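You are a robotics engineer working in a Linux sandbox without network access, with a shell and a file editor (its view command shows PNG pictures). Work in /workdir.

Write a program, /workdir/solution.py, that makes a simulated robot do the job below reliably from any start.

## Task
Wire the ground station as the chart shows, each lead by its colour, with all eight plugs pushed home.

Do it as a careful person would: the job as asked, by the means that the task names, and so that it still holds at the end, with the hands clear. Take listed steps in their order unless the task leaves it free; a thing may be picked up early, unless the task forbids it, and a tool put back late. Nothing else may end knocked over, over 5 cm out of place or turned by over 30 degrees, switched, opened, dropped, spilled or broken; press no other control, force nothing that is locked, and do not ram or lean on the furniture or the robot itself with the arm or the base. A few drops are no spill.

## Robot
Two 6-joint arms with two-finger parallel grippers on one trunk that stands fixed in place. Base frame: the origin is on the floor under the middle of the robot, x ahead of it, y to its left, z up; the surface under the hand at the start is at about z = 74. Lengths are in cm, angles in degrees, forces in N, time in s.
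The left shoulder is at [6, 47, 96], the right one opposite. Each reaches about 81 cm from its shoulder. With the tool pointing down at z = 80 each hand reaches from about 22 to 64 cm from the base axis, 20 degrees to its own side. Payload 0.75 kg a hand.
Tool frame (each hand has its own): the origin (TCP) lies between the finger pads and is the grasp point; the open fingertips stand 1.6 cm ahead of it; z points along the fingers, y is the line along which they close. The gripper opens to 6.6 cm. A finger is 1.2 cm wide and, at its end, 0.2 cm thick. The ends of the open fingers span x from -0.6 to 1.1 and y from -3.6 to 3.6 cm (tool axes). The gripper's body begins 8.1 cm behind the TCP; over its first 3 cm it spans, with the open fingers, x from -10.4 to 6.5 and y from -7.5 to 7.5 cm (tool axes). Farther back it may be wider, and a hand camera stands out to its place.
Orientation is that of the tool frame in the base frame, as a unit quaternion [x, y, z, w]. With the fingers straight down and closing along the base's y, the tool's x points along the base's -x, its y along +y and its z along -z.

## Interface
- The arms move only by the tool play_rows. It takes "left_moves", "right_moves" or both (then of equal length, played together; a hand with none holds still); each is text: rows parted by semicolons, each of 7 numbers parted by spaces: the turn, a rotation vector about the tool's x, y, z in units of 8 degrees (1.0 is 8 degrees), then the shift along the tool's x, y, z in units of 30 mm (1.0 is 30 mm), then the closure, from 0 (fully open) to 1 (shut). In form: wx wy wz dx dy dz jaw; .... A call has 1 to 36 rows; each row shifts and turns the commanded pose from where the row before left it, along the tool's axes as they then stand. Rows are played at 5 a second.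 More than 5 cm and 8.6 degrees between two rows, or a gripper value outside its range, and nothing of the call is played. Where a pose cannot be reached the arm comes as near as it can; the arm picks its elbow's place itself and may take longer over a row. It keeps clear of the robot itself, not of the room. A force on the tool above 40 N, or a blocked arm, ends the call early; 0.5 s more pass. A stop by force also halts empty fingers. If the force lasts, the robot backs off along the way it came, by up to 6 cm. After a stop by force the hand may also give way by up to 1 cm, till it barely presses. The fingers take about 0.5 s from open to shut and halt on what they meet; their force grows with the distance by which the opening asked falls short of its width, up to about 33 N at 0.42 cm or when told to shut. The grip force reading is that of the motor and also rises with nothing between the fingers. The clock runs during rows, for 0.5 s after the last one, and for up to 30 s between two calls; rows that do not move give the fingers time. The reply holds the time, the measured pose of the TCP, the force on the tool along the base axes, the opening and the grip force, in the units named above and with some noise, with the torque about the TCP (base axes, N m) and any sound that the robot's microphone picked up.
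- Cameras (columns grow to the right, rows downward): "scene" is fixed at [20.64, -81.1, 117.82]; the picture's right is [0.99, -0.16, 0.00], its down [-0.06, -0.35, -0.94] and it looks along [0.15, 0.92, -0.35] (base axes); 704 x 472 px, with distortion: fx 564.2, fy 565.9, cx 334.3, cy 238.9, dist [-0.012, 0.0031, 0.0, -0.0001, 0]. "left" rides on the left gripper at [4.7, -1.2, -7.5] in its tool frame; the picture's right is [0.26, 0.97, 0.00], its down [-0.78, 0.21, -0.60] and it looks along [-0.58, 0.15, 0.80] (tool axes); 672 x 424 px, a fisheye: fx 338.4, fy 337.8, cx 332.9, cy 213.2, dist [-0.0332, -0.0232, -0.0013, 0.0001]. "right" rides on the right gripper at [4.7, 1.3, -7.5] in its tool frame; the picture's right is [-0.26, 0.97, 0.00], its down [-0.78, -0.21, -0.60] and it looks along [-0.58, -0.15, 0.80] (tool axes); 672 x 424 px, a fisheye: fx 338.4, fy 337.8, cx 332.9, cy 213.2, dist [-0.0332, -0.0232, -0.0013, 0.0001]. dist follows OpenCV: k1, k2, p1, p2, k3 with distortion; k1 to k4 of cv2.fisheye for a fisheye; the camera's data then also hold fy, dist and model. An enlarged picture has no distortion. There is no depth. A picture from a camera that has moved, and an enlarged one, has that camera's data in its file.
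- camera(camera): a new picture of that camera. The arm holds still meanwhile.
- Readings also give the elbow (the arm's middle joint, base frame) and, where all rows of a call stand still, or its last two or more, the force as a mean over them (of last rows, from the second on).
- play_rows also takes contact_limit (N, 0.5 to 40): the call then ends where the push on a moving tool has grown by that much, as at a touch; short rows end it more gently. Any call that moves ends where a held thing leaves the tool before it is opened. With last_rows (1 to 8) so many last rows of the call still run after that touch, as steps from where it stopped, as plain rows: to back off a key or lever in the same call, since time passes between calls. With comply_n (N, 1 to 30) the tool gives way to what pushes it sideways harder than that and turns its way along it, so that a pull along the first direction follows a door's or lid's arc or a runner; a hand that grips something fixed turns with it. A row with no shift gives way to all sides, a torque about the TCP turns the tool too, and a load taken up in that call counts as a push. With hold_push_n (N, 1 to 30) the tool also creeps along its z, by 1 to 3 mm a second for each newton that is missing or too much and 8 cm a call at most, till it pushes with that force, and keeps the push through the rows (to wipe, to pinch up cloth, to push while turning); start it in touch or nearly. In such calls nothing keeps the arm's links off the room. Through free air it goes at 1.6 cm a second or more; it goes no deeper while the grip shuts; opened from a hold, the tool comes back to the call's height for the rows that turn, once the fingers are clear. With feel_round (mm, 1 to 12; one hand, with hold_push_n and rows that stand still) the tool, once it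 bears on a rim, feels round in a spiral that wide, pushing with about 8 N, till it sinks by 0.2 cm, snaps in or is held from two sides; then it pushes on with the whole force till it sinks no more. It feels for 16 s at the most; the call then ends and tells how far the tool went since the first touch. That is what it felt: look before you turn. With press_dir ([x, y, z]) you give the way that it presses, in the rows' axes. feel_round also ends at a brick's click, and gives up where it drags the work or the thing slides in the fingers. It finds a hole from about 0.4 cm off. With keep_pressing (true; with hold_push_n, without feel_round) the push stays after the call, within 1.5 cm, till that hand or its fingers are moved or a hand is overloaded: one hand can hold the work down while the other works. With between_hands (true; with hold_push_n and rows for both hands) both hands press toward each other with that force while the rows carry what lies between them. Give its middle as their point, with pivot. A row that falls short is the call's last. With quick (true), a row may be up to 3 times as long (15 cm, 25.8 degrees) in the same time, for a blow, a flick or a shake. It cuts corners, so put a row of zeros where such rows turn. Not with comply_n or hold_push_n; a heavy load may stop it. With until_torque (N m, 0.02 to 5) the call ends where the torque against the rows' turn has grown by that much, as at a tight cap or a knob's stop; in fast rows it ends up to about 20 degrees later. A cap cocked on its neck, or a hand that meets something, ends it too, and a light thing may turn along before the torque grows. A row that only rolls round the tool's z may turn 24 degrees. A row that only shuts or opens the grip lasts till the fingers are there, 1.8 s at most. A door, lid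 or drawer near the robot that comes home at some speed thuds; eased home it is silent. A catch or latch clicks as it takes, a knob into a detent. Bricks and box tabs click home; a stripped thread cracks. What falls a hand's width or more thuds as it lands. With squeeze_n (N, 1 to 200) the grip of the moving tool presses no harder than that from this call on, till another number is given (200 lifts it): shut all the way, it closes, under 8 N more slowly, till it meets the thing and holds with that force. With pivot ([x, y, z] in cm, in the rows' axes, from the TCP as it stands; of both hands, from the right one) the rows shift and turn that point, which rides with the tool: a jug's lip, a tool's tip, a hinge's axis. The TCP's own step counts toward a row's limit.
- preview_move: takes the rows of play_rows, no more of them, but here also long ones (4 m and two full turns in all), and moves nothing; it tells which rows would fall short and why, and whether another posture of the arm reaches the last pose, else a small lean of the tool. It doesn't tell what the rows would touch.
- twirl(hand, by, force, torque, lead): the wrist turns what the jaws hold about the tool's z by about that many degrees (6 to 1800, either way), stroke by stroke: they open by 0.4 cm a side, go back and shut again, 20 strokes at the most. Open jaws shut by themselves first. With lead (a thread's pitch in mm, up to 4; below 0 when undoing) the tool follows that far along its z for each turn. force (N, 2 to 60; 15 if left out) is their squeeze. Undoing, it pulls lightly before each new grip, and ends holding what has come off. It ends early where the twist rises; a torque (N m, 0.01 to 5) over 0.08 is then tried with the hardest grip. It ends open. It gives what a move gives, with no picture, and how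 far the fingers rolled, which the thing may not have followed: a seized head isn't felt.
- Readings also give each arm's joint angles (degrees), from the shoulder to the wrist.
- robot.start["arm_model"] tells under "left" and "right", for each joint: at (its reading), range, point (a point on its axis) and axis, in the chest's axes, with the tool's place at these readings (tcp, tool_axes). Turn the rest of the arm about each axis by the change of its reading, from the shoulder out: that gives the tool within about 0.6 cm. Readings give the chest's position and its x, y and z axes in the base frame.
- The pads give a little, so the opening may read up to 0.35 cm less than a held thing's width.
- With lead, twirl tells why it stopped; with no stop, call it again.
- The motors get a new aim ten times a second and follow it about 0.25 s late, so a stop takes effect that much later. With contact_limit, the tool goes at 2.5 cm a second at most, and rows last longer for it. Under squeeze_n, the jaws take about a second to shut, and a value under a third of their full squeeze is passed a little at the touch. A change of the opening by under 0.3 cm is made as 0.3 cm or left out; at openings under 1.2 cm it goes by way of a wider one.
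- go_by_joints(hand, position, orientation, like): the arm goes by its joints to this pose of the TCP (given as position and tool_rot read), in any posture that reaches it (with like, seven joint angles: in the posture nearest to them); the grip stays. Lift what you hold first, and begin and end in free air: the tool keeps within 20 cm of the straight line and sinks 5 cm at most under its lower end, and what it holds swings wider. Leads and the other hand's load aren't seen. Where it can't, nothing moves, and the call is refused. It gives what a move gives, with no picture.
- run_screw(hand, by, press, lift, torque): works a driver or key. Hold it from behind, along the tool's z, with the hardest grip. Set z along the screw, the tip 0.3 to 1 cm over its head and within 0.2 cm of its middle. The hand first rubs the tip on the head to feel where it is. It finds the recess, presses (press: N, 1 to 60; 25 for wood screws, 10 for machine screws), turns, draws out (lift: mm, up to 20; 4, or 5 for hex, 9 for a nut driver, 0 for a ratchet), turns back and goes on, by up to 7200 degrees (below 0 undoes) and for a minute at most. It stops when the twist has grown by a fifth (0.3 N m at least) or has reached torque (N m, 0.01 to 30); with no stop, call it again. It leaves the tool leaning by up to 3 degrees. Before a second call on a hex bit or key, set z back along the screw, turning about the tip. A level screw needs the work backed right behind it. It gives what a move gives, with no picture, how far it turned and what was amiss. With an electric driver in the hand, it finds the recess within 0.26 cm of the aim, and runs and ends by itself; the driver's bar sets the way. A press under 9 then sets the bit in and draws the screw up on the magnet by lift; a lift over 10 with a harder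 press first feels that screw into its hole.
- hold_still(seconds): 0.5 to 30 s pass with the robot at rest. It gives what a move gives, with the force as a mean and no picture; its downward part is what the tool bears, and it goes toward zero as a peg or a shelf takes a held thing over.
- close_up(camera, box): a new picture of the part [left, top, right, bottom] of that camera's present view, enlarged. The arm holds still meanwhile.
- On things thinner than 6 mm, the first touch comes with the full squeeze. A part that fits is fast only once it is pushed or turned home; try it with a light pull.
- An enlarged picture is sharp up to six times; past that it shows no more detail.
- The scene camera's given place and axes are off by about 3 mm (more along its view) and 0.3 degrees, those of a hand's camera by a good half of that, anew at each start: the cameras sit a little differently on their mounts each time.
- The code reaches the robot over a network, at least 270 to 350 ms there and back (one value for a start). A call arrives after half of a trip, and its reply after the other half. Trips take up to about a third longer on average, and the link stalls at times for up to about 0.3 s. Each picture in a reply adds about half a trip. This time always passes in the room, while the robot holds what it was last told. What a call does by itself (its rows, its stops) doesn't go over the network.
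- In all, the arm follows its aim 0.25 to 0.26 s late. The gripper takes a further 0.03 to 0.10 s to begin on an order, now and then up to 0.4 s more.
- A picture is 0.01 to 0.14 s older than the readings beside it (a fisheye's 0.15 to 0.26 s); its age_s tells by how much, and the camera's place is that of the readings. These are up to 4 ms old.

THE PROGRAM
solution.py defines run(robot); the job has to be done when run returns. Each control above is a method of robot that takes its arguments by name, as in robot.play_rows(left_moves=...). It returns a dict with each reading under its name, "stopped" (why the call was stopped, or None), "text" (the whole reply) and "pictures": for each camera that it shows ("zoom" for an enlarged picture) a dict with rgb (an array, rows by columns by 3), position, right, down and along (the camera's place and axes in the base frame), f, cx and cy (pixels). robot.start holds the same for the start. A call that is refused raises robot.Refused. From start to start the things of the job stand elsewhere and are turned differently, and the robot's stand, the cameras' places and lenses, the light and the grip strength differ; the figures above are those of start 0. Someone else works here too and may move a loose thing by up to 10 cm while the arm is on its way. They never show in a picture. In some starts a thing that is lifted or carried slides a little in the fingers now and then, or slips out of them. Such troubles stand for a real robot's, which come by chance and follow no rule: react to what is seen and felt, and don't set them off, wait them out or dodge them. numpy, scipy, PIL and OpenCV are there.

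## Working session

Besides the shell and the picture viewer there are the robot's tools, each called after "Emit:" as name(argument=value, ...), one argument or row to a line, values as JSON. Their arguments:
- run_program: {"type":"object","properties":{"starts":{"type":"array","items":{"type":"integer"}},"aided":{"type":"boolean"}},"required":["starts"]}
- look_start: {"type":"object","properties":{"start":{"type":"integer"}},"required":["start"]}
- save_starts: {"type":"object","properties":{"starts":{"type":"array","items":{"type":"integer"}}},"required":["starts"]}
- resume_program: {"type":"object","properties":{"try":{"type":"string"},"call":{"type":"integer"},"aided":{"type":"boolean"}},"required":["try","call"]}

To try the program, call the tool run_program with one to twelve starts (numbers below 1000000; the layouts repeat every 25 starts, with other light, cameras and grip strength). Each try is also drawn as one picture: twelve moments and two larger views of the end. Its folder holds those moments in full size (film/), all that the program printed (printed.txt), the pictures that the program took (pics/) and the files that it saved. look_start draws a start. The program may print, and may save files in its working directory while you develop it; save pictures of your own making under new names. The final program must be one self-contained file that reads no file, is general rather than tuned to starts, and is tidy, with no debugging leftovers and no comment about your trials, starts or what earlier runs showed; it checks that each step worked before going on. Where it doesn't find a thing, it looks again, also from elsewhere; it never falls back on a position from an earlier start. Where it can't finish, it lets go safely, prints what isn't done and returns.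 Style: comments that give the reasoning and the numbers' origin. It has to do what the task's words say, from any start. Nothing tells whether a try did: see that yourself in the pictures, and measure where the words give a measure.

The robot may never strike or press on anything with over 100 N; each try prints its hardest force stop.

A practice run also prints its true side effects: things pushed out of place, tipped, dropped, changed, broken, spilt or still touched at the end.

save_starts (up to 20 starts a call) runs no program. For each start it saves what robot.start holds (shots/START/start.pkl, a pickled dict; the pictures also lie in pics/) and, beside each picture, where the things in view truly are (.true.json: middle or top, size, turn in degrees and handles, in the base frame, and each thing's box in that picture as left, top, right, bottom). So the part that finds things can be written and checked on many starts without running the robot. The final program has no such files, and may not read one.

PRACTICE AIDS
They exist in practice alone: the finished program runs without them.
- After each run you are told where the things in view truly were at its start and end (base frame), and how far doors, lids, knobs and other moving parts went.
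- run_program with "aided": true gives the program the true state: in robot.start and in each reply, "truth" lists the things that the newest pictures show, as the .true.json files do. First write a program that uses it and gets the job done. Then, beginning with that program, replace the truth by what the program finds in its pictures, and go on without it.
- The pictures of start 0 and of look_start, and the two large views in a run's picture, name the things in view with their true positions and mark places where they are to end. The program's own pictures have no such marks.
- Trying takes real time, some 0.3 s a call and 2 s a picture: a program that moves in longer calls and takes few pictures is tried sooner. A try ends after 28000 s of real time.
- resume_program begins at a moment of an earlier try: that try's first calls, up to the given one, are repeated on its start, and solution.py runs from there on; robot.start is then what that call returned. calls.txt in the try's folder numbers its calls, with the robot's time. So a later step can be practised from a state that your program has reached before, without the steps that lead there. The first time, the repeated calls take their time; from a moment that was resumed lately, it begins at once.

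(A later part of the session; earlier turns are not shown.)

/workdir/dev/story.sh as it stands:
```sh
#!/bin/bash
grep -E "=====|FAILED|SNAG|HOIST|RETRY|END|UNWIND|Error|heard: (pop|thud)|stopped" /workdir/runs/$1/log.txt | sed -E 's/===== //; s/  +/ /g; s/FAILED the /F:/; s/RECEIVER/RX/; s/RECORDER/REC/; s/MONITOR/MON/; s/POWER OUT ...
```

Emit:
run_program(
  starts=[1141,1166,1191,1132,1157,1142,1167,1136,1161,1146,1171,1143],
)

```text
start 1141: the program ran to its end; ended at 641 s after 338 calls; force stops 0; side effects: none; picture: runs/040_start1141/film.png
truly, at the start (base frame, cm): power lead middle [28.8, 4.0, 74.4]; power plug middle [40.5, 4.0, 74.7], turned -108.0 degrees; power plug middle [38.9, -3.0, 74.7], turned -109.0 degrees; power lead middle [35.7, 8.2, 74.3]; power plug middle [43.5, 17.4, 74.7], turned -57.0 degrees; power plug middle [47.3, 11.3, 74.7], turned -58.0 degrees; video lead middle [27.5, -15.3, 74.3]; video plug middle [38.1, -9.2, 74.7], turned -77.0 degrees; video plug middle [39.7, -16.3, 74.7], turned -78.0 degrees; video lead middle [27.3, -25.8, 74.3]; video plug middle [38.9, -22.0, 74.7], turned -89.0 degrees; video plug middle [39.0, -29.2, 74.7], turned -89.0 degrees; propeller carton middle [42.0, 36.0, 74.9], turned -6.0 degrees; wiring chart middle [75.5, -7.5, 87.3], turned -75.0 degrees
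truly, at the end (base frame, cm): power lead middle [38.7, 4.9, 76.4]; power plug middle [49.3, 11.6, 78.4], turned -90.0 degrees; power plug middle [49.2, 4.2, 78.4], turned -89.0 degrees; power lead middle [40.4, 4.4, 77.4]; power plug middle [49.3, -8.6, 78.4], turned -90.0 degrees; power plug middle [49.3, 16.4, 78.4], turned -89.0 degrees; video lead middle [41.1, -11.3, 77.1]; video plug middle [49.5, -22.2, 78.4], turned -90.0 degrees; video plug middle [49.5, -0.6, 78.4], turned -89.0 degrees; video lead middle [38.2, -21.0, 76.2]; video plug middle [49.5, -14.6, 78.4], turned -90.0 degrees; video plug middle [49.5, -27.0, 78.4], turned -90.0 degrees; propeller carton middle [42.0, 36.0, 74.9], turned -6.0 degrees; brown pizza-style box right front ear middle [32.6, 46.4, 74.1], turned to -0.0 degrees (shut 90.0, open 0.0); brown pizza-style box right side middle [41.8, 46.4, 74.1], turned to 0.0 degrees (shut 90.0, open 0.0); brown pizza-style box front wall middle [32.8, 57.5, 74.1], turned to -0.0 degrees (shut 90.0, open 0.0)
truly, parts that move: brown pizza-style box right front ear turns from 90 (shut) to 0 (open) degrees: -0 at the start, -0 to -0 on the way, -0 at the end; brown pizza-style box right side turns from 90 (shut) to 0 (open) degrees: 0 at the start, 0 to 0 on the way, 0 at the end; brown pizza-style box wall top turns from 90 (shut) to 0 (open) degrees: -0 at the start, -0 to -0 on the way, -0 at the end; brown pizza-style box right back ear turns from 90 (shut) to 0 (open) degrees: 0 at the start, 0 to 0 on the way, 0 at the end; brown pizza-style box right lid wing turns from 90 (shut) to 0 (open) degrees: 0 at the start, 0 to 0 on the way, 0 at the end; brown pizza-style box front wall turns from 90 (shut) to 0 (open) degrees: -0 at the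 start, -0 to -0 on the way, -0 at the end

start 1166: the program ran to its end; ended at 787 s after 374 calls; force stops 0; side effects: none; picture: runs/040_start1166/film.png
truly, at the start (base frame, cm): power lead middle [28.8, 4.0, 74.4]; power plug middle [40.5, 4.0, 74.7], turned -108.0 degrees; power plug middle [38.9, -3.0, 74.7], turned -109.0 degrees; power lead middle [35.7, 8.2, 74.3]; power plug middle [43.5, 17.4, 74.7], turned -57.0 degrees; power plug middle [47.3, 11.3, 74.7], turned -58.0 degrees; video lead middle [27.5, -15.3, 74.3]; video plug middle [38.1, -9.2, 74.7], turned -77.0 degrees; video plug middle [39.7, -16.3, 74.7], turned -78.0 degrees; video lead middle [27.3, -25.8, 74.3]; video plug middle [38.9, -22.0, 74.7], turned -89.0 degrees; video plug middle [39.0, -29.2, 74.7], turned -89.0 degrees; propeller carton middle [42.0, 36.0, 74.9], turned -6.0 degrees
truly, at the end (base frame, cm): power lead middle [38.1, 7.0, 76.3]; power plug middle [49.3, 11.6, 78.4], turned -90.0 degrees; power plug middle [49.2, 4.2, 78.4], turned -90.0 degrees; power lead middle [40.2, 4.3, 76.4]; power plug middle [49.3, 16.4, 78.4], turned -90.0 degrees; power plug middle [49.2, -8.6, 78.5], turned -89.0 degrees; video lead middle [39.2, -11.3, 76.3]; video plug middle [49.5, -0.6, 78.4], turned -90.0 degrees; video plug middle [49.5, -22.2, 78.4], turned -90.0 degrees; video lead middle [38.2, -20.6, 76.3]; video plug middle [49.5, -14.6, 78.4], turned -90.0 degrees; video plug middle [49.5, -27.0, 78.4], turned -90.0 degrees; propeller carton middle [42.0, 36.0, 74.9], turned -6.0 degrees; brown pizza-style box right front ear middle [32.6, 46.4, 74.1], turned to -0.0 degrees (shut 90.0, open 0.0); brown pizza-style box right side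 middle [41.8, 46.4, 74.1], turned to 0.0 degrees (shut 90.0, open 0.0); brown pizza-style box wall top middle [30.0, 57.5, 74.1], turned to -0.0 degrees (shut 90.0, open 0.0)
truly, parts that move: brown pizza-style box right front ear turns from 90 (shut) to 0 (open) degrees: -0 at the start, -0 to -0 on the way, -0 at the end; brown pizza-style box right side turns from 90 (shut) to 0 (open) degrees: 0 at the start, 0 to 0 on the way, 0 at the end; brown pizza-style box wall top turns from 90 (shut) to 0 (open) degrees: -0 at the start, -0 to -0 on the way, -0 at the end; brown pizza-style box right back ear turns from 90 (shut) to 0 (open) degrees: 0 at the start, 0 to 0 on the way, 0 at the end; brown pizza-style box right lid wing turns from 90 (shut) to 0 (open) degrees: 0 at the start, 0 to 0 on the way, 0 at the end

start 1191: the program ran to its end; ended at 706 s after 333 calls; force stops 0; side effects: none; picture: runs/040_start1191/film.png
truly, at the start (base frame, cm): power lead middle [28.8, 4.0, 74.4]; power plug middle [40.5, 4.0, 74.7], turned -108.0 degrees; power plug middle [38.9, -3.0, 74.7], turned -109.0 degrees; power lead middle [35.7, 8.2, 74.3]; power plug middle [43.5, 17.4, 74.7], turned -57.0 degrees; power plug middle [47.3, 11.3, 74.7], turned -58.0 degrees; video lead middle [27.5, -15.3, 74.3]; video plug middle [38.1, -9.2, 74.7], turned -77.0 degrees; video plug middle [39.7, -16.3, 74.7], turned -78.0 degrees; video lead middle [27.3, -25.8, 74.3]; video plug middle [38.9, -22.0, 74.7], turned -89.0 degrees; video plug middle [39.0, -29.2, 74.7], turned -89.0 degrees; propeller carton middle [42.0, 36.0, 74.9], turned -6.0 degrees
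truly, at the end (base frame, cm): power lead middle [38.1, 8.1, 76.2]; power plug middle [49.3, 11.6, 78.4], turned -90.0 degrees; power plug middle [49.3, 4.2, 78.4], turned -90.0 degrees; power lead middle [39.8, 4.0, 76.5]; power plug middle [49.3, 16.4, 78.4], turned -90.0 degrees; power plug middle [49.2, -8.6, 78.4], turned -91.0 degrees; video lead middle [41.1, -11.3, 77.2]; video plug middle [49.5, -22.2, 78.4], turned -90.0 degrees; video plug middle [49.5, -0.6, 78.4], turned -90.0 degrees; video lead middle [38.2, -20.9, 76.2]; video plug middle [49.5, -14.6, 78.4], turned -90.0 degrees; video plug middle [49.5, -27.0, 78.4], turned -90.0 degrees; propeller carton middle [42.0, 36.0, 74.9], turned -6.0 degrees; brown pizza-style box right front ear middle [32.6, 46.4, 74.1], turned to -0.0 degrees (shut 90.0, open 0.0); brown pizza-style box right side middle [41.8, 46.4, 74.1], turned to 0.0 degrees (shut 90.0, open 0.0); brown pizza-style box wall top middle [30.0, 57.5, 74.1], turned to -0.0 degrees (shut 90.0, open 0.0)
truly, parts that move: brown pizza-style box right front ear turns from 90 (shut) to 0 (open) degrees: -0 at the start, -0 to -0 on the way, -0 at the end; brown pizza-style box right side turns from 90 (shut) to 0 (open) degrees: 0 at the start, 0 to 0 on the way, 0 at the end; brown pizza-style box wall top turns from 90 (shut) to 0 (open) degrees: -0 at the start, -0 to -0 on the way, -0 at the end; brown pizza-style box right back ear turns from 90 (shut) to 0 (open) degrees: 0 at the start, 0 to 0 on the way, 0 at the end; brown pizza-style box right lid wing turns from 90 (shut) to 0 (open) degrees: 0 at the start, 0 to 0 on the way, 0 at the end

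start 1132: the program ran to its end; ended at 2676 s after 1217 calls; force stops 0; side effects: none; picture: runs/040_start1132/film.png
truly, at the start (base frame, cm): power lead middle [36.3, -13.4, 74.4]; power plug middle [45.8, -6.1, 74.7], turned -68.0 degrees; power plug middle [47.6, -11.2, 74.7], turned -61.0 degrees; power lead middle [34.5, 7.5, 74.3]; power plug middle [46.4, 5.1, 74.7], turned -118.0 degrees; power plug middle [42.9, -1.2, 74.7], turned -119.0 degrees; video lead middle [39.0, -19.5, 74.4]; video plug middle [52.0, -19.7, 74.7], turned -102.0 degrees; video plug middle [48.2, -26.2, 74.7], turned -102.0 degrees; video lead middle [31.2, -39.4, 74.3]; video plug middle [39.8, -30.7, 74.7], turned -62.0 degrees; video plug middle [43.2, -37.0, 74.7], turned -62.0 degrees; propeller carton middle [47.0, 26.0, 74.9], turned -6.0 degrees
truly, at the end (base frame, cm): power lead middle [45.6, -4.6, 77.4]; power plug middle [54.3, -5.8, 78.4], turned -89.0 degrees; power plug middle [54.3, 1.5, 78.4], turned 92.0 degrees; power lead middle [47.4, -8.2, 76.4]; power plug middle [54.3, 6.4, 78.4], turned -89.0 degrees; power plug middle [54.2, -18.6, 78.5], turned -13.0 degrees; video lead middle [46.8, -17.5, 76.8]; video plug middle [54.5, -10.6, 78.4], turned -90.0 degrees; video plug middle [54.5, -32.2, 78.4], turned -91.0 degrees; video lead middle [48.1, -25.0, 75.8]; video plug middle [54.5, -24.6, 78.4], turned -90.0 degrees; video plug middle [54.5, -37.0, 78.4], turned -91.0 degrees; brown pizza-style box right front ear middle [37.6, 36.4, 74.1], turned to -0.0 degrees (shut 90.0, open 0.0); brown pizza-style box inner wall middle [32.3, 47.5, 74.1], turned to -0.0 degrees (shut 90.0, open 0.0); brown pizza-style box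 wall top middle [35.0, 47.5, 74.1], turned to -0.0 degrees (shut 90.0, open 0.0); brown pizza-style box front wall middle [37.8, 47.5, 74.1], turned to -0.0 degrees (shut 90.0, open 0.0)
truly, parts that move: brown pizza-style box right front ear turns from 90 (shut) to 0 (open) degrees: -0 at the start, -0 to -0 on the way, -0 at the end; brown pizza-style box inner wall turns from 90 (shut) to 0 (open) degrees: -0 at the start, -0 to -0 on the way, -0 at the end; brown pizza-style box wall top turns from 90 (shut) to 0 (open) degrees: -0 at the start, -0 to -0 on the way, -0 at the end; brown pizza-style box front wall turns from 90 (shut) to 0 (open) degrees: -0 at the start, -0 to -0 on the way, -0 at the end; brown pizza-style box right side turns from 90 (shut) to 0 (open) degrees: 0 at the start, 0 to 0 on the way, 0 at the end; brown pizza-style box right back ear turns from 90 (shut) to 0 (open) degrees: 0 at the start, 0 to 0 on the way, 0 at the end; brown pizza-style box right lid wing turns from 90 (shut) to 0 (open) degrees: 0 at the start, 0 to 0 on the way, 0 at the end

start 1157: the program ran to its end; ended at 1699 s after 771 calls; force stops 0; side effects: none; picture: runs/040_start1157/film.png
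truly, at the start (base frame, cm): power lead middle [36.3, -13.4, 74.4]; power plug middle [45.8, -6.1, 74.7], turned -68.0 degrees; power plug middle [47.6, -11.2, 74.7], turned -61.0 degrees; power lead middle [34.5, 7.5, 74.3]; power plug middle [46.4, 5.1, 74.7], turned -118.0 degrees; power plug middle [42.9, -1.2, 74.7], turned -119.0 degrees; video lead middle [39.0, -19.5, 74.4]; video plug middle [52.0, -19.7, 74.7], turned -102.0 degrees; video plug middle [48.2, -26.2, 74.7], turned -102.0 degrees; video lead middle [31.2, -39.4, 74.3]; video plug middle [39.8, -30.7, 74.7], turned -62.0 degrees; video plug middle [43.2, -37.0, 74.7], turned -62.0 degrees; propeller carton middle [47.0, 26.0, 74.9], turned -6.0 degrees; brown pizza-style box right front ear middle [37.6, 36.4, 74.1], turned to -0.0 degrees (shut 90.0, open 0.0); brown pizza-style box right side middle [46.8, 36.4, 74.1], turned to 0.0 degrees (shut 90.0, open 0.0)
truly, at the end (base frame, cm): power lead middle [43.3, -3.9, 76.7]; power plug middle [54.2, 1.5, 78.4], turned -88.0 degrees; power plug middle [54.2, -5.8, 78.5], turned -90.0 degrees; power lead middle [44.6, -6.0, 77.3]; power plug middle [54.3, 6.4, 78.4], turned -90.0 degrees; power plug middle [54.3, -18.6, 78.4], turned -91.0 degrees; video lead middle [44.3, -21.8, 76.5]; video plug middle [54.5, -32.2, 78.4], turned 90.0 degrees; video plug middle [54.5, -10.6, 78.4], turned 90.0 degrees; video lead middle [43.4, -31.1, 77.5]; video plug middle [54.5, -37.0, 78.4], turned -143.0 degrees; video plug middle [54.5, -24.6, 78.4], turned 136.0 degrees; brown pizza-style box right front ear middle [37.6, 36.4, 74.1], turned to -0.0 degrees (shut 90.0, open 0.0); brown pizza-style box front wall middle [37.8, 47.5, 74.1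], turned to -0.0 degrees (shut 90.0, open 0.0); brown pizza-style box right side middle [46.8, 36.4, 74.1], turned to 0.0 degrees (shut 90.0, open 0.0); propeller carton middle [47.0, 26.0, 74.9], turned -6.0 degrees
truly, parts that move: brown pizza-style box right front ear turns from 90 (shut) to 0 (open) degrees: -0 at the start, -0 to -0 on the way, -0 at the end; brown pizza-style box right side turns from 90 (shut) to 0 (open) degrees: 0 at the start, 0 to 0 on the way, 0 at the end; brown pizza-style box inner wall turns from 90 (shut) to 0 (open) degrees: -0 at the start, -0 to -0 on the way, -0 at the end; brown pizza-style box wall top turns from 90 (shut) to 0 (open) degrees: -0 at the start, -0 to -0 on the way, -0 at the end; brown pizza-style box front wall turns from 90 (shut) to 0 (open) degrees: -0 at the start, -0 to -0 on the way, -0 at the end; brown pizza-style box right back ear turns from 90 (shut) to 0 (open) degrees: 0 at the start, 0 to 0 on the way, 0 at the end; brown pizza-style box right lid wing turns from 90 (shut) to 0 (open) degrees: 0 at the start, 0 to 0 on the way, 0 at the end

start 1142: the program ran to its end; ended at 565 s after 300 calls; force stops 0; side effects: none; picture: runs/040_start1142/film.png
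truly, at the start (base frame, cm): power lead middle [30.2, 5.0, 74.3]; power plug middle [42.1, 6.8, 74.7], turned -99.0 degrees; power plug middle [41.0, -0.3, 74.7], turned -99.0 degrees; power lead middle [31.7, 14.4, 74.3]; power plug middle [42.3, 20.1, 74.7], turned -79.0 degrees; power plug middle [43.7, 13.0, 74.7], turned -79.0 degrees; video lead middle [35.4, -10.9, 74.3]; video plug middle [47.2, -7.4, 74.7], turned -90.0 degrees; video plug middle [47.1, -14.6, 74.7], turned -91.0 degrees; video lead middle [34.1, -28.0, 74.3]; video plug middle [45.7, -24.2, 74.7], turned -89.0 degrees; video plug middle [45.9, -31.4, 74.7], turned -89.0 degrees; propeller carton middle [42.0, 36.0, 74.9], turned -6.0 degrees
truly, at the end (base frame, cm): power lead middle [39.0, 5.0, 76.9]; power plug middle [49.3, 11.6, 78.4], turned -90.0 degrees; power plug middle [49.3, 4.2, 78.5], turned -90.0 degrees; power lead middle [39.7, 3.9, 76.8]; power plug middle [49.2, 16.3, 78.4], turned -88.0 degrees; power plug middle [49.3, -8.6, 78.4], turned -90.0 degrees; video lead middle [41.2, -11.4, 77.0]; video plug middle [49.5, -22.2, 78.4], turned -90.0 degrees; video plug middle [49.5, -0.6, 78.4], turned -90.0 degrees; video lead middle [38.2, -20.6, 76.2]; video plug middle [49.5, -14.6, 78.4], turned -90.0 degrees; video plug middle [49.5, -27.0, 78.4], turned -90.0 degrees; propeller carton middle [42.0, 36.0, 74.9], turned -6.0 degrees; brown pizza-style box right front ear middle [32.6, 46.4, 74.1], turned to -0.0 degrees (shut 90.0, open 0.0); brown pizza-style box right side middle [41.8, 46.4, 74.1], turned to 0.0 degrees (shut 90.0, open 0.0); brown pizza-style box wall top middle [30.0, 57.5, 74.1], turned to -0.0 degrees (shut 90.0, open 0.0)
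truly, parts that move: brown pizza-style box right front ear turns from 90 (shut) to 0 (open) degrees: -0 at the start, -0 to -0 on the way, -0 at the end; brown pizza-style box right side turns from 90 (shut) to 0 (open) degrees: 0 at the start, 0 to 0 on the way, 0 at the end; brown pizza-style box wall top turns from 90 (shut) to 0 (open) degrees: -0 at the start, -0 to -0 on the way, -0 at the end; brown pizza-style box right back ear turns from 90 (shut) to 0 (open) degrees: 0 at the start, 0 to 0 on the way, 0 at the end; brown pizza-style box right lid wing turns from 90 (shut) to 0 (open) degrees: 0 at the start, 0 to 0 on the way, 0 at the end

start 1167: the program ran to its end; ended at 719 s after 365 calls; force stops 0; side effects: none; picture: runs/040_start1167/film.png
truly, at the start (base frame, cm): power lead middle [30.2, 5.0, 74.3]; power plug middle [42.1, 6.8, 74.7], turned -99.0 degrees; power plug middle [41.0, -0.3, 74.7], turned -99.0 degrees; power lead middle [31.7, 14.4, 74.3]; power plug middle [42.3, 20.1, 74.7], turned -79.0 degrees; power plug middle [43.7, 13.0, 74.7], turned -79.0 degrees; video lead middle [35.4, -10.9, 74.3]; video plug middle [47.2, -7.4, 74.7], turned -90.0 degrees; video plug middle [47.1, -14.6, 74.7], turned -91.0 degrees; video lead middle [34.1, -28.0, 74.3]; video plug middle [45.7, -24.2, 74.7], turned -89.0 degrees; video plug middle [45.9, -31.4, 74.7], turned -89.0 degrees; propeller carton middle [42.0, 36.0, 74.9], turned -6.0 degrees
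truly, at the end (base frame, cm): power lead middle [38.0, 7.9, 76.3]; power plug middle [49.3, 11.6, 78.4], turned -90.0 degrees; power plug middle [49.3, 4.2, 78.4], turned -90.0 degrees; power lead middle [39.8, 3.9, 76.3]; power plug middle [49.3, 16.4, 78.4], turned -90.0 degrees; power plug middle [49.2, -8.6, 78.5], turned -90.0 degrees; video lead middle [39.2, -11.5, 76.4]; video plug middle [49.5, -0.6, 78.4], turned -90.0 degrees; video plug middle [49.5, -22.2, 78.4], turned -90.0 degrees; video lead middle [38.2, -20.6, 76.2]; video plug middle [49.5, -14.6, 78.4], turned -90.0 degrees; video plug middle [49.5, -27.0, 78.4], turned -90.0 degrees; propeller carton middle [42.0, 36.0, 74.9], turned -6.0 degrees; brown pizza-style box right front ear middle [32.6, 46.4, 74.1], turned to -0.0 degrees (shut 90.0, open 0.0); brown pizza-style box right side middle [41.8, 46.4, 74.1], turned to 0.0 degrees (shut 90.0, open 0.0); brown pizza-style box front wall middle [32.8, 57.5, 74.1], turned to -0.0 degrees (shut 90.0, open 0.0)
truly, parts that move: brown pizza-style box right front ear turns from 90 (shut) to 0 (open) degrees: -0 at the start, -0 to -0 on the way, -0 at the end; brown pizza-style box right side turns from 90 (shut) to 0 (open) degrees: 0 at the start, 0 to 0 on the way, 0 at the end; brown pizza-style box wall top turns from 90 (shut) to 0 (open) degrees: -0 at the start, -0 to -0 on the way, -0 at the end; brown pizza-style box right back ear turns from 90 (shut) to 0 (open) degrees: 0 at the start, 0 to 0 on the way, 0 at the end; brown pizza-style box right lid wing turns from 90 (shut) to 0 (open) degrees: 0 at the start, 0 to 0 on the way, 0 at the end; brown pizza-style box front wall turns from 90 (shut) to 0 (open) degrees: -0 at the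 start, -0 to -0 on the way, -0 at the end

start 1136: the program ran to its end; ended at 746 s after 371 calls; force stops 0; side effects: none; picture: runs/040_start1136/film.png
truly, at the start (base frame, cm): power lead middle [29.4, 9.3, 74.3]; power plug middle [41.2, 7.3, 74.7], turned -117.0 degrees; power plug middle [38.0, 0.8, 74.7], turned -117.0 degrees; power lead middle [35.7, 19.6, 74.3]; power plug middle [47.8, 18.6, 74.7], turned -112.0 degrees; power plug middle [45.0, 11.9, 74.7], turned -112.0 degrees; video lead middle [29.6, -5.2, 74.3]; video plug middle [41.8, -6.5, 74.7], turned -113.0 degrees; video plug middle [39.0, -13.1, 74.7], turned -113.0 degrees; video lead middle [35.5, -16.3, 74.3]; video plug middle [47.5, -20.0, 74.7], turned -130.0 degrees; video plug middle [42.9, -25.6, 74.7], turned -130.0 degrees; propeller carton middle [42.0, 36.0, 74.9], turned -6.0 degrees
truly, at the end (base frame, cm): power lead middle [38.1, 7.5, 76.3]; power plug middle [49.3, 11.6, 78.4], turned -90.0 degrees; power plug middle [49.3, 4.2, 78.4], turned -90.0 degrees; power lead middle [39.8, 3.9, 76.4]; power plug middle [49.3, 16.4, 78.5], turned -90.0 degrees; power plug middle [49.3, -8.6, 78.4], turned -91.0 degrees; video lead middle [41.3, -11.3, 76.8]; video plug middle [49.5, -22.2, 78.4], turned -90.0 degrees; video plug middle [49.5, -0.6, 78.4], turned -89.0 degrees; video lead middle [38.3, -21.8, 76.1]; video plug middle [49.5, -14.6, 78.4], turned -90.0 degrees; video plug middle [49.5, -27.0, 78.4], turned -90.0 degrees; propeller carton middle [42.0, 36.0, 74.9], turned -6.0 degrees; brown pizza-style box right front ear middle [32.6, 46.4, 74.1], turned to -0.0 degrees (shut 90.0, open 0.0); brown pizza-style box right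 side middle [41.8, 46.4, 74.1], turned to 0.0 degrees (shut 90.0, open 0.0); brown pizza-style box wall top middle [30.0, 57.5, 74.1], turned to -0.0 degrees (shut 90.0, open 0.0)
truly, parts that move: brown pizza-style box right front ear turns from 90 (shut) to 0 (open) degrees: -0 at the start, -0 to -0 on the way, -0 at the end; brown pizza-style box right side turns from 90 (shut) to 0 (open) degrees: 0 at the start, 0 to 0 on the way, 0 at the end; brown pizza-style box wall top turns from 90 (shut) to 0 (open) degrees: -0 at the start, -0 to -0 on the way, -0 at the end; brown pizza-style box right back ear turns from 90 (shut) to 0 (open) degrees: 0 at the start, 0 to 0 on the way, 0 at the end; brown pizza-style box inner wall turns from 90 (shut) to 0 (open) degrees: -0 at the start, -0 to -0 on the way, -0 at the end; brown pizza-style box right lid wing turns from 90 (shut) to 0 (open) degrees: 0 at the start, 0 to 0 on the way, 0 at the end; brown pizza-style box front wall turns from 90 (shut) to 0 (open) degrees: -0 at the start, -0 to -0 on the way, -0 at the end

start 1161: the program ran to its end; ended at 734 s after 380 calls; force stops 0; side effects: none; picture: runs/040_start1161/film.png
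truly, at the start (base frame, cm): power lead middle [29.4, 9.3, 74.3]; power plug middle [41.2, 7.3, 74.7], turned -117.0 degrees; power plug middle [38.0, 0.8, 74.7], turned -117.0 degrees; power lead middle [35.7, 19.6, 74.3]; power plug middle [47.8, 18.6, 74.7], turned -112.0 degrees; power plug middle [45.0, 11.9, 74.7], turned -112.0 degrees; video lead middle [29.6, -5.2, 74.3]; video plug middle [41.8, -6.5, 74.7], turned -113.0 degrees; video plug middle [39.0, -13.1, 74.7], turned -113.0 degrees; video lead middle [35.5, -16.3, 74.3]; video plug middle [47.5, -20.0, 74.7], turned -130.0 degrees; video plug middle [42.9, -25.6, 74.7], turned -130.0 degrees; propeller carton middle [42.0, 36.0, 74.9], turned -6.0 degrees; wiring chart middle [71.6, 3.7, 87.3], turned -92.0 degrees; brown pizza-style box right front ear middle [32.6, 46.4, 74.1], turned to -0.0 degrees (shut 90.0, open 0.0); brown pizza-style box right side middle [41.8, 46.4, 74.1], turned to 0.0 degrees (shut 90.0, open 0.0)
truly, at the end (base frame, cm): power lead middle [38.1, 7.5, 76.3]; power plug middle [49.3, 11.6, 78.4], turned -90.0 degrees; power plug middle [49.3, 4.2, 78.4], turned -90.0 degrees; power lead middle [39.7, 3.9, 76.5]; power plug middle [49.2, 16.4, 78.5], turned -90.0 degrees; power plug middle [49.2, -8.5, 78.4], turned -93.0 degrees; video lead middle [41.2, -11.3, 76.9]; video plug middle [49.5, -22.2, 78.4], turned -90.0 degrees; video plug middle [49.5, -0.6, 78.4], turned -89.0 degrees; video lead middle [38.3, -21.8, 76.2]; video plug middle [49.5, -14.6, 78.4], turned -90.0 degrees; video plug middle [49.5, -27.0, 78.4], turned -90.0 degrees; propeller carton middle [42.0, 36.0, 74.9], turned -6.0 degrees; brown pizza-style box right front ear middle [32.6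, 46.4, 74.1], turned to -0.0 degrees (shut 90.0, open 0.0); brown pizza-style box wall top middle [30.0, 57.5, 74.1], turned to -0.0 degrees (shut 90.0, open 0.0); brown pizza-style box front wall middle [32.8, 57.5, 74.1], turned to -0.0 degrees (shut 90.0, open 0.0)
truly, parts that move: brown pizza-style box right front ear turns from 90 (shut) to 0 (open) degrees: -0 at the start, -0 to -0 on the way, -0 at the end; brown pizza-style box right side turns from 90 (shut) to 0 (open) degrees: 0 at the start, 0 to 0 on the way, 0 at the end; brown pizza-style box wall top turns from 90 (shut) to 0 (open) degrees: -0 at the start, -0 to -0 on the way, -0 at the end; brown pizza-style box right back ear turns from 90 (shut) to 0 (open) degrees: 0 at the start, 0 to 0 on the way, 0 at the end; brown pizza-style box front wall turns from 90 (shut) to 0 (open) degrees: -0 at the start, -0 to -0 on the way, -0 at the end; brown pizza-style box right lid wing turns from 90 (shut) to 0 (open) degrees: 0 at the start, 0 to 0 on the way, 0 at the end

start 1146: the program ran to its end; ended at 931 s after 469 calls; force stops 0; side effects: none; picture: runs/040_start1146/film.png
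truly, at the start (base frame, cm): power lead middle [30.2, 5.2, 74.4]; power plug middle [42.7, 8.4, 74.7], turned -93.0 degrees; power plug middle [40.5, 2.5, 74.7], turned -80.0 degrees; power lead middle [27.5, 13.6, 74.3]; power plug middle [37.8, 19.8, 74.7], turned -76.0 degrees; power plug middle [39.5, 12.8, 74.7], turned -76.0 degrees; video lead middle [31.8, -3.5, 74.4]; video plug middle [43.4, -5.1, 74.7], turned -116.0 degrees; video plug middle [41.2, -12.0, 74.7], turned -118.0 degrees; video lead middle [34.0, -26.1, 74.3]; video plug middle [44.2, -19.2, 74.7], turned -73.0 degrees; video plug middle [46.3, -26.1, 74.7], turned -73.0 degrees; propeller carton middle [42.0, 36.0, 74.9], turned -6.0 degrees; brown pizza-style box right front ear middle [32.6, 46.4, 74.1], turned to -0.0 degrees (shut 90.0, open 0.0)
truly, at the end (base frame, cm): power lead middle [38.2, 6.5, 76.2]; power plug middle [49.3, 11.6, 78.4], turned -90.0 degrees; power plug middle [49.3, 4.2, 78.4], turned -91.0 degrees; power lead middle [39.6, 3.9, 76.9]; power plug middle [49.2, 16.4, 78.5], turned -90.0 degrees; power plug middle [49.3, -8.6, 78.4], turned -92.0 degrees; video lead middle [39.1, -11.4, 76.5]; video plug middle [49.5, -0.6, 78.4], turned -90.0 degrees; video plug middle [49.5, -22.2, 78.4], turned -90.0 degrees; video lead middle [38.2, -20.9, 76.2]; video plug middle [49.5, -14.6, 78.4], turned -90.0 degrees; video plug middle [49.5, -27.0, 78.4], turned -90.0 degrees; propeller carton middle [42.0, 36.0, 74.9], turned -6.0 degrees; brown pizza-style box right front ear middle [32.6, 46.4, 74.1], turned to -0.0 degrees (shut 90.0, open 0.0); brown pizza-style box right side middle [41.8, 46.4, 74.1], turned to 0.0 degrees (shut 90.0, open 0.0); brown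 pizza-style box wall top middle [30.0, 57.5, 74.1], turned to -0.0 degrees (shut 90.0, open 0.0)
truly, parts that move: brown pizza-style box right front ear turns from 90 (shut) to 0 (open) degrees: -0 at the start, -0 to -0 on the way, -0 at the end; brown pizza-style box right side turns from 90 (shut) to 0 (open) degrees: 0 at the start, 0 to 0 on the way, 0 at the end; brown pizza-style box wall top turns from 90 (shut) to 0 (open) degrees: -0 at the start, -0 to -0 on the way, -0 at the end; brown pizza-style box right back ear turns from 90 (shut) to 0 (open) degrees: 0 at the start, 0 to 0 on the way, 0 at the end

start 1171: the program ran to its end; ended at 768 s after 389 calls; force stops 0; side effects: none; picture: runs/040_start1171/film.png
truly, at the start (base frame, cm): power lead middle [30.2, 5.2, 74.4]; power plug middle [42.7, 8.4, 74.7], turned -93.0 degrees; power plug middle [40.5, 2.5, 74.7], turned -80.0 degrees; power lead middle [27.5, 13.6, 74.3]; power plug middle [37.8, 19.8, 74.7], turned -76.0 degrees; power plug middle [39.5, 12.8, 74.7], turned -76.0 degrees; video lead middle [31.8, -3.5, 74.4]; video plug middle [43.4, -5.1, 74.7], turned -116.0 degrees; video plug middle [41.2, -12.0, 74.7], turned -118.0 degrees; video lead middle [34.0, -26.1, 74.3]; video plug middle [44.2, -19.2, 74.7], turned -73.0 degrees; video plug middle [46.3, -26.1, 74.7], turned -73.0 degrees; propeller carton middle [42.0, 36.0, 74.9], turned -6.0 degrees
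truly, at the end (base frame, cm): power lead middle [38.1, 7.9, 76.2]; power plug middle [49.3, 11.6, 78.4], turned -90.0 degrees; power plug middle [49.3, 4.2, 78.4], turned -89.0 degrees; power lead middle [39.8, 3.8, 76.4]; power plug middle [49.3, 16.4, 78.4], turned -90.0 degrees; power plug middle [49.3, -8.6, 78.4], turned -90.0 degrees; video lead middle [39.2, -11.4, 76.3]; video plug middle [49.5, -0.6, 78.4], turned -90.0 degrees; video plug middle [49.5, -22.2, 78.4], turned -90.0 degrees; video lead middle [38.2, -20.9, 76.2]; video plug middle [49.5, -14.6, 78.4], turned -90.0 degrees; video plug middle [49.5, -27.0, 78.4], turned -90.0 degrees; propeller carton middle [42.0, 36.0, 74.9], turned -6.0 degrees; brown pizza-style box right front ear middle [32.6, 46.4, 74.1], turned to -0.0 degrees (shut 90.0, open 0.0); brown pizza-style box right side middle [41.8, 46.4, 74.1], turned to 0.0 degrees (shut 90.0, open 0.0); brown pizza-style box wall top middle [30.0, 57.5, 74.1], turned to -0.0 degrees (shut 90.0, open 0.0)
truly, parts that move: brown pizza-style box right front ear turns from 90 (shut) to 0 (open) degrees: -0 at the start, -0 to -0 on the way, -0 at the end; brown pizza-style box right side turns from 90 (shut) to 0 (open) degrees: 0 at the start, 0 to 0 on the way, 0 at the end; brown pizza-style box wall top turns from 90 (shut) to 0 (open) degrees: -0 at the start, -0 to -0 on the way, -0 at the end; brown pizza-style box right lid wing turns from 90 (shut) to 0 (open) degrees: 0 at the start, 0 to 0 on the way, 0 at the end; brown pizza-style box right back ear turns from 90 (shut) to 0 (open) degrees: 0 at the start, 0 to 0 on the way, 0 at the end; brown pizza-style box inner wall turns from 90 (shut) to 0 (open) degrees: -0 at the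 start, -0 to -0 on the way, -0 at the end; brown pizza-style box front wall turns from 90 (shut) to 0 (open) degrees: -0 at the start, -0 to -0 on the way, -0 at the end

start 1143: the program ran to its end; ended at 617 s after 314 calls; force stops 0; side effects: none; picture: runs/040_start1143/film.png
truly, at the start (base frame, cm): power lead middle [38.5, -14.9, 74.3]; power plug middle [46.7, -6.2, 74.7], turned -61.0 degrees; power plug middle [50.3, -12.5, 74.7], turned -61.0 degrees; power lead middle [29.2, 0.1, 74.2]; power plug middle [41.2, 0.7, 74.7], turned -104.0 degrees; power plug middle [39.4, -6.2, 74.7], turned -104.0 degrees; video lead middle [38.0, -20.0, 74.5]; video plug middle [50.3, -17.0, 74.7], turned -91.0 degrees; video plug middle [49.2, -24.0, 74.7], turned -88.0 degrees; video lead middle [39.2, -30.7, 74.3]; video plug middle [51.1, -27.7, 74.7], turned -93.0 degrees; video plug middle [50.7, -34.9, 74.7], turned -93.0 degrees; propeller carton middle [47.0, 26.0, 74.9], turned -6.0 degrees; brown pizza-style box right front ear middle [37.6, 36.4, 74.1], turned to -0.0 degrees (shut 90.0, open 0.0)
truly, at the end (base frame, cm): power lead middle [44.2, -5.0, 76.7]; power plug middle [54.3, 1.6, 78.4], turned -90.0 degrees; power plug middle [54.3, -5.8, 78.4], turned -90.0 degrees; power lead middle [44.8, -6.3, 76.6]; power plug middle [54.3, 6.3, 78.4], turned -88.0 degrees; power plug middle [54.2, -18.6, 78.5], turned -90.0 degrees; video lead middle [44.2, -21.5, 76.4]; video plug middle [54.5, -10.6, 78.4], turned -90.0 degrees; video plug middle [54.5, -32.2, 78.4], turned -90.0 degrees; video lead middle [43.2, -31.0, 76.2]; video plug middle [54.5, -24.6, 78.4], turned -90.0 degrees; video plug middle [54.5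, -37.0, 78.4], turned -90.0 degrees; brown pizza-style box right front ear middle [37.6, 36.4, 74.1], turned to -0.0 degrees (shut 90.0, open 0.0); brown pizza-style box inner wall middle [32.3, 47.5, 74.1], turned to -0.0 degrees (shut 90.0, open 0.0); brown pizza-style box wall top middle [35.0, 47.5, 74.1], turned to -0.0 degrees (shut 90.0, open 0.0); brown pizza-style box front wall middle [37.8, 47.5, 74.1], turned to -0.0 degrees (shut 90.0, open 0.0)
truly, parts that move: brown pizza-style box right front ear turns from 90 (shut) to 0 (open) degrees: -0 at the start, -0 to -0 on the way, -0 at the end; brown pizza-style box inner wall turns from 90 (shut) to 0 (open) degrees: -0 at the start, -0 to -0 on the way, -0 at the end; brown pizza-style box wall top turns from 90 (shut) to 0 (open) degrees: -0 at the start, -0 to -0 on the way, -0 at the end; brown pizza-style box front wall turns from 90 (shut) to 0 (open) degrees: -0 at the start, -0 to -0 on the way, -0 at the end; brown pizza-style box right side turns from 90 (shut) to 0 (open) degrees: 0 at the start, 0 to 0 on the way, 0 at the end; brown pizza-style box right back ear turns from 90 (shut) to 0 (open) degrees: 0 at the start, 0 to 0 on the way, 0 at the end; brown pizza-style box right lid wing turns from 90 (shut) to 0 (open) degrees: 0 at the start, 0 to 0 on the way, 0 at the end
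```

```bash
cd /workdir; for s in 1132 1157 1146; do echo "== $s"; bash dev/story.sh 040_start$s; done; cat runs/040_*/printed.txt | head; ls -d runs/*_start* | awk -F_start '{ if ($2%25==7) print $0}'
```

```text
== 1132
[5] black [-9.1 20.3] L25 P A;[41] black [-12.4 14. ] R25 [-15. 4.5];[56] red [-9.8 9.1] R35 P B;[76] RETRY;[105] red [-7.7 3.8] R25 RX DC IN;[137] yellow [ -7.5 -10.7] R25 [-11. -6.];[139] F:moved;[139] yellow [-7.4 -9.8] R15 [-13. -4.5];[146] HOIST [-16. 8. 41.];[157] white [-12.9 -21.9] R15 REC AV OUT;[189] white [-15.7 -15. ] R15 MON AV IN;[221] yellow [-13.1 -4.8] R25 REC AV IN;[255] black [-13.2 3.7] R25 MON DC IN;[259] SNAG RX DC IN 0.67 0.93;[267] F:drag;[269] black [-8.5 1.6] R15 MON DC IN;[301] red RX DC IN R25 [-7. 12.];[311] pop;[320] yellow [-8.7 11.2] R25 RX AV OUT;[327] stopped in row 9 (Rhand): the held thing Lthe tool; th;[327] FAILED stopped in row 9 (Rhand): the held thing Lthe t;[332] yellow [-6.6 11. ] R15 RX AV OUT;[363] red [-4.8 14.1] R35 RX DC IN;[365] F:moved;[406] red P B R35 [-7. 12.];[418] pop;[420] HOIST [-16. 0. 41.];[439] red [-6. 12.8] R25 [-19. 18.];[446] HOIST [-16. 10. 41.];[455] red [-5.2 3.5] R-25 [-21. -4.5];[457] F:moved;[457] red [-6.1 4.1] R25 RX DC IN;[462] SNAG RX AV OUT 0.0 1.23;[464] F:fingers missed the plug;[467] red [-5.9 3.9] R35 RX DC IN;[469] F:moved;[482] red [-18.8 19.2] R25 P B;[522] red P B R25 [-7. 12.];[532] pop;[534] HOIST [-16. 0. 41.];[535] pop, thud;[563] black P A L25 POWER OUT A;[569] F:socket is empty;[585] red [-7.3 11.8] R25 RX DC IN;[628] black [-19.1 16.5] R25 [-11. 15.];[654] black [-10.7 15.5] L35 P A;[725] black MON DC IN R15 [-7. -3.];[736] pop;[757] black [-6.5 -3.3] R15 MON DC IN;[824] black MON DC IN R15 [-15. 15.];[836] pop;[855] black [-15.4 12.8] R15 MON DC IN;[887] yellow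 RX AV OUT R15 [-11. -25.5];[896] pop;[906] yellow [-11. -25.5] R15 RX AV OUT;[937] red [-16.2 -22. ] R0 [-21. -1.5];[939] F:moved;[941] yellow RX AV OUT R15 [-11. -25.5];[951] pop;[960] yellow [-12.4 -22.4] R15 RX AV OUT;[994] white MON AV IN R15 [ -7. -27.];[1004] pop;[1015] red [-5.5 -7.5] R25 P B;[1017] F:moved;[1017] red [-6.1 -7.5] R0 [-21. 16.5];[1019] F:moved;[1019] red [-5.8 -7.5] R25 P B;[1031] F:drag;[1033] red [ -6.7 -11. ] R35 P B;[1064] white [ -6.2 -27.5] R15 MON AV IN;[1066] F:moved;[1066] white [ -6.8 -26.3] R25 MON AV IN;[1070] SNAG REC AV OUT 0.85 1.21;[1078] F:drag;[1080] white REC AV OUT R15 [ -9. -27.];[1092] pop;[1101] white [-14.3 -24.6] R25 MON AV IN;[1134] white [ -7.8 -25.9] R25 REC AV OUT;[1138] SNAG MON AV IN 0.21 0.09;[1146] F:drag;[1148] white [ -6.3 -21.1] R0 [-13. -21.];[1162] white [-12.2 -21.3] R15 REC AV OUT;[1217] END 8;
== 1157
[5] black [-9.1 20.2] L25 P A;[40] black [-12.6 14.1] R25 [-15. 4.5];[55] red [-9.8 9.1] R25 P B;[88] red [-7.8 3.8] R25 RX DC IN;[119] yellow [ -7.4 -10.7] R25 [-11. -6.];[121] F:moved;[121] yellow [-7.3 -9.9] R25 REC AV IN;[165] yellow REC AV IN R25 [-9. -3.];[177] pop;[179] HOIST [-16. 8. 41.];[199] yellow [-9. -3.5] R15 [-7. 0.];[206] HOIST [-16. -12. 41.];[217] white [-15.7 -15.5] R15 MON AV IN;[250] yellow [-22.4 -15.4] R25 REC AV IN;[320] black [-13.4 5.8] R25 [-19. 3.];[345] yellow [-6.7 -0.3] R25 RX AV OUT;[390] black [-18.6 3.6] R25 MON DC IN;[411] RETRY;[471] white [ 2. 31.3] L35 [-21. 7.5];[478] F:fingers missed the plug;[522] white [-22.4 29.7] L25 [-21. 7.5];[525] F:moved;[564] white [-22.1 29.7] L15 [-21. 10.5];[567] F:moved;[608] white MON AV IN R15 [ -7. -21.];[619] pop;[621] HOIST [-16. -10. 41.];[632] white [ -6.5 -22.4] R15 REC AV OUT;[670] white [-19.3 -11.6] R25 MON AV IN;[714] red RX DC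 IN R25 RECEIVER DC IN;[724] pop;[771] END 8;
== 1146
[3] white [ -4.5 -21.2] R15 REC AV OUT;[36] yellow [-9.6 -6.5] R25 [-15. 0.];[50] white [ -6.3 -13.9] R25 MON AV IN;[82] yellow [-15.1 -0.6] R25 REC AV IN;[116] black [-11. 17.9] L25 [-7. 21.];[133] red [-9.6 3.1] L35 RX DC IN;[164] red RX DC IN L35 [-11. 10.5];[175] pop;[189] yellow [-14.1 9.8] R25 RX AV OUT;[219] red [-9.9 10.6] L25 RX DC IN;[222] F:moved;[235] red [-8.6 12.5] L25 [-13. 16.5];[238] F:moved;[252] red [-8. 13.7] L15 [-11. 16.5];[258] F:fingers missed the plug;[261] black [-6.6 20.4] L35 MON DC IN;[292] red [-8. 14.2] L25 P B;[312] RETRY;[335] red P B L25 POWER OUT B;[341] F:socket is empty;[346] red [-3.6 12.4] L35 RX DC IN;[380] red [-2.4 16.9] L35 P B;[410] black [-12.6 23.1] L25 P A;[412] F:moved;[412] black [-13.5 21.2] L15 P A;[469] END 8;
runs/006_start7
runs/007_start7
runs/016_start7
runs/017_start7
runs/018_start7
runs/022_start57
runs/027_start207
runs/033_start207
runs/033_start357
runs/034_start1007
runs/038_start1032
runs/038_start1057
runs/040_start1132
runs/040_start1157
```

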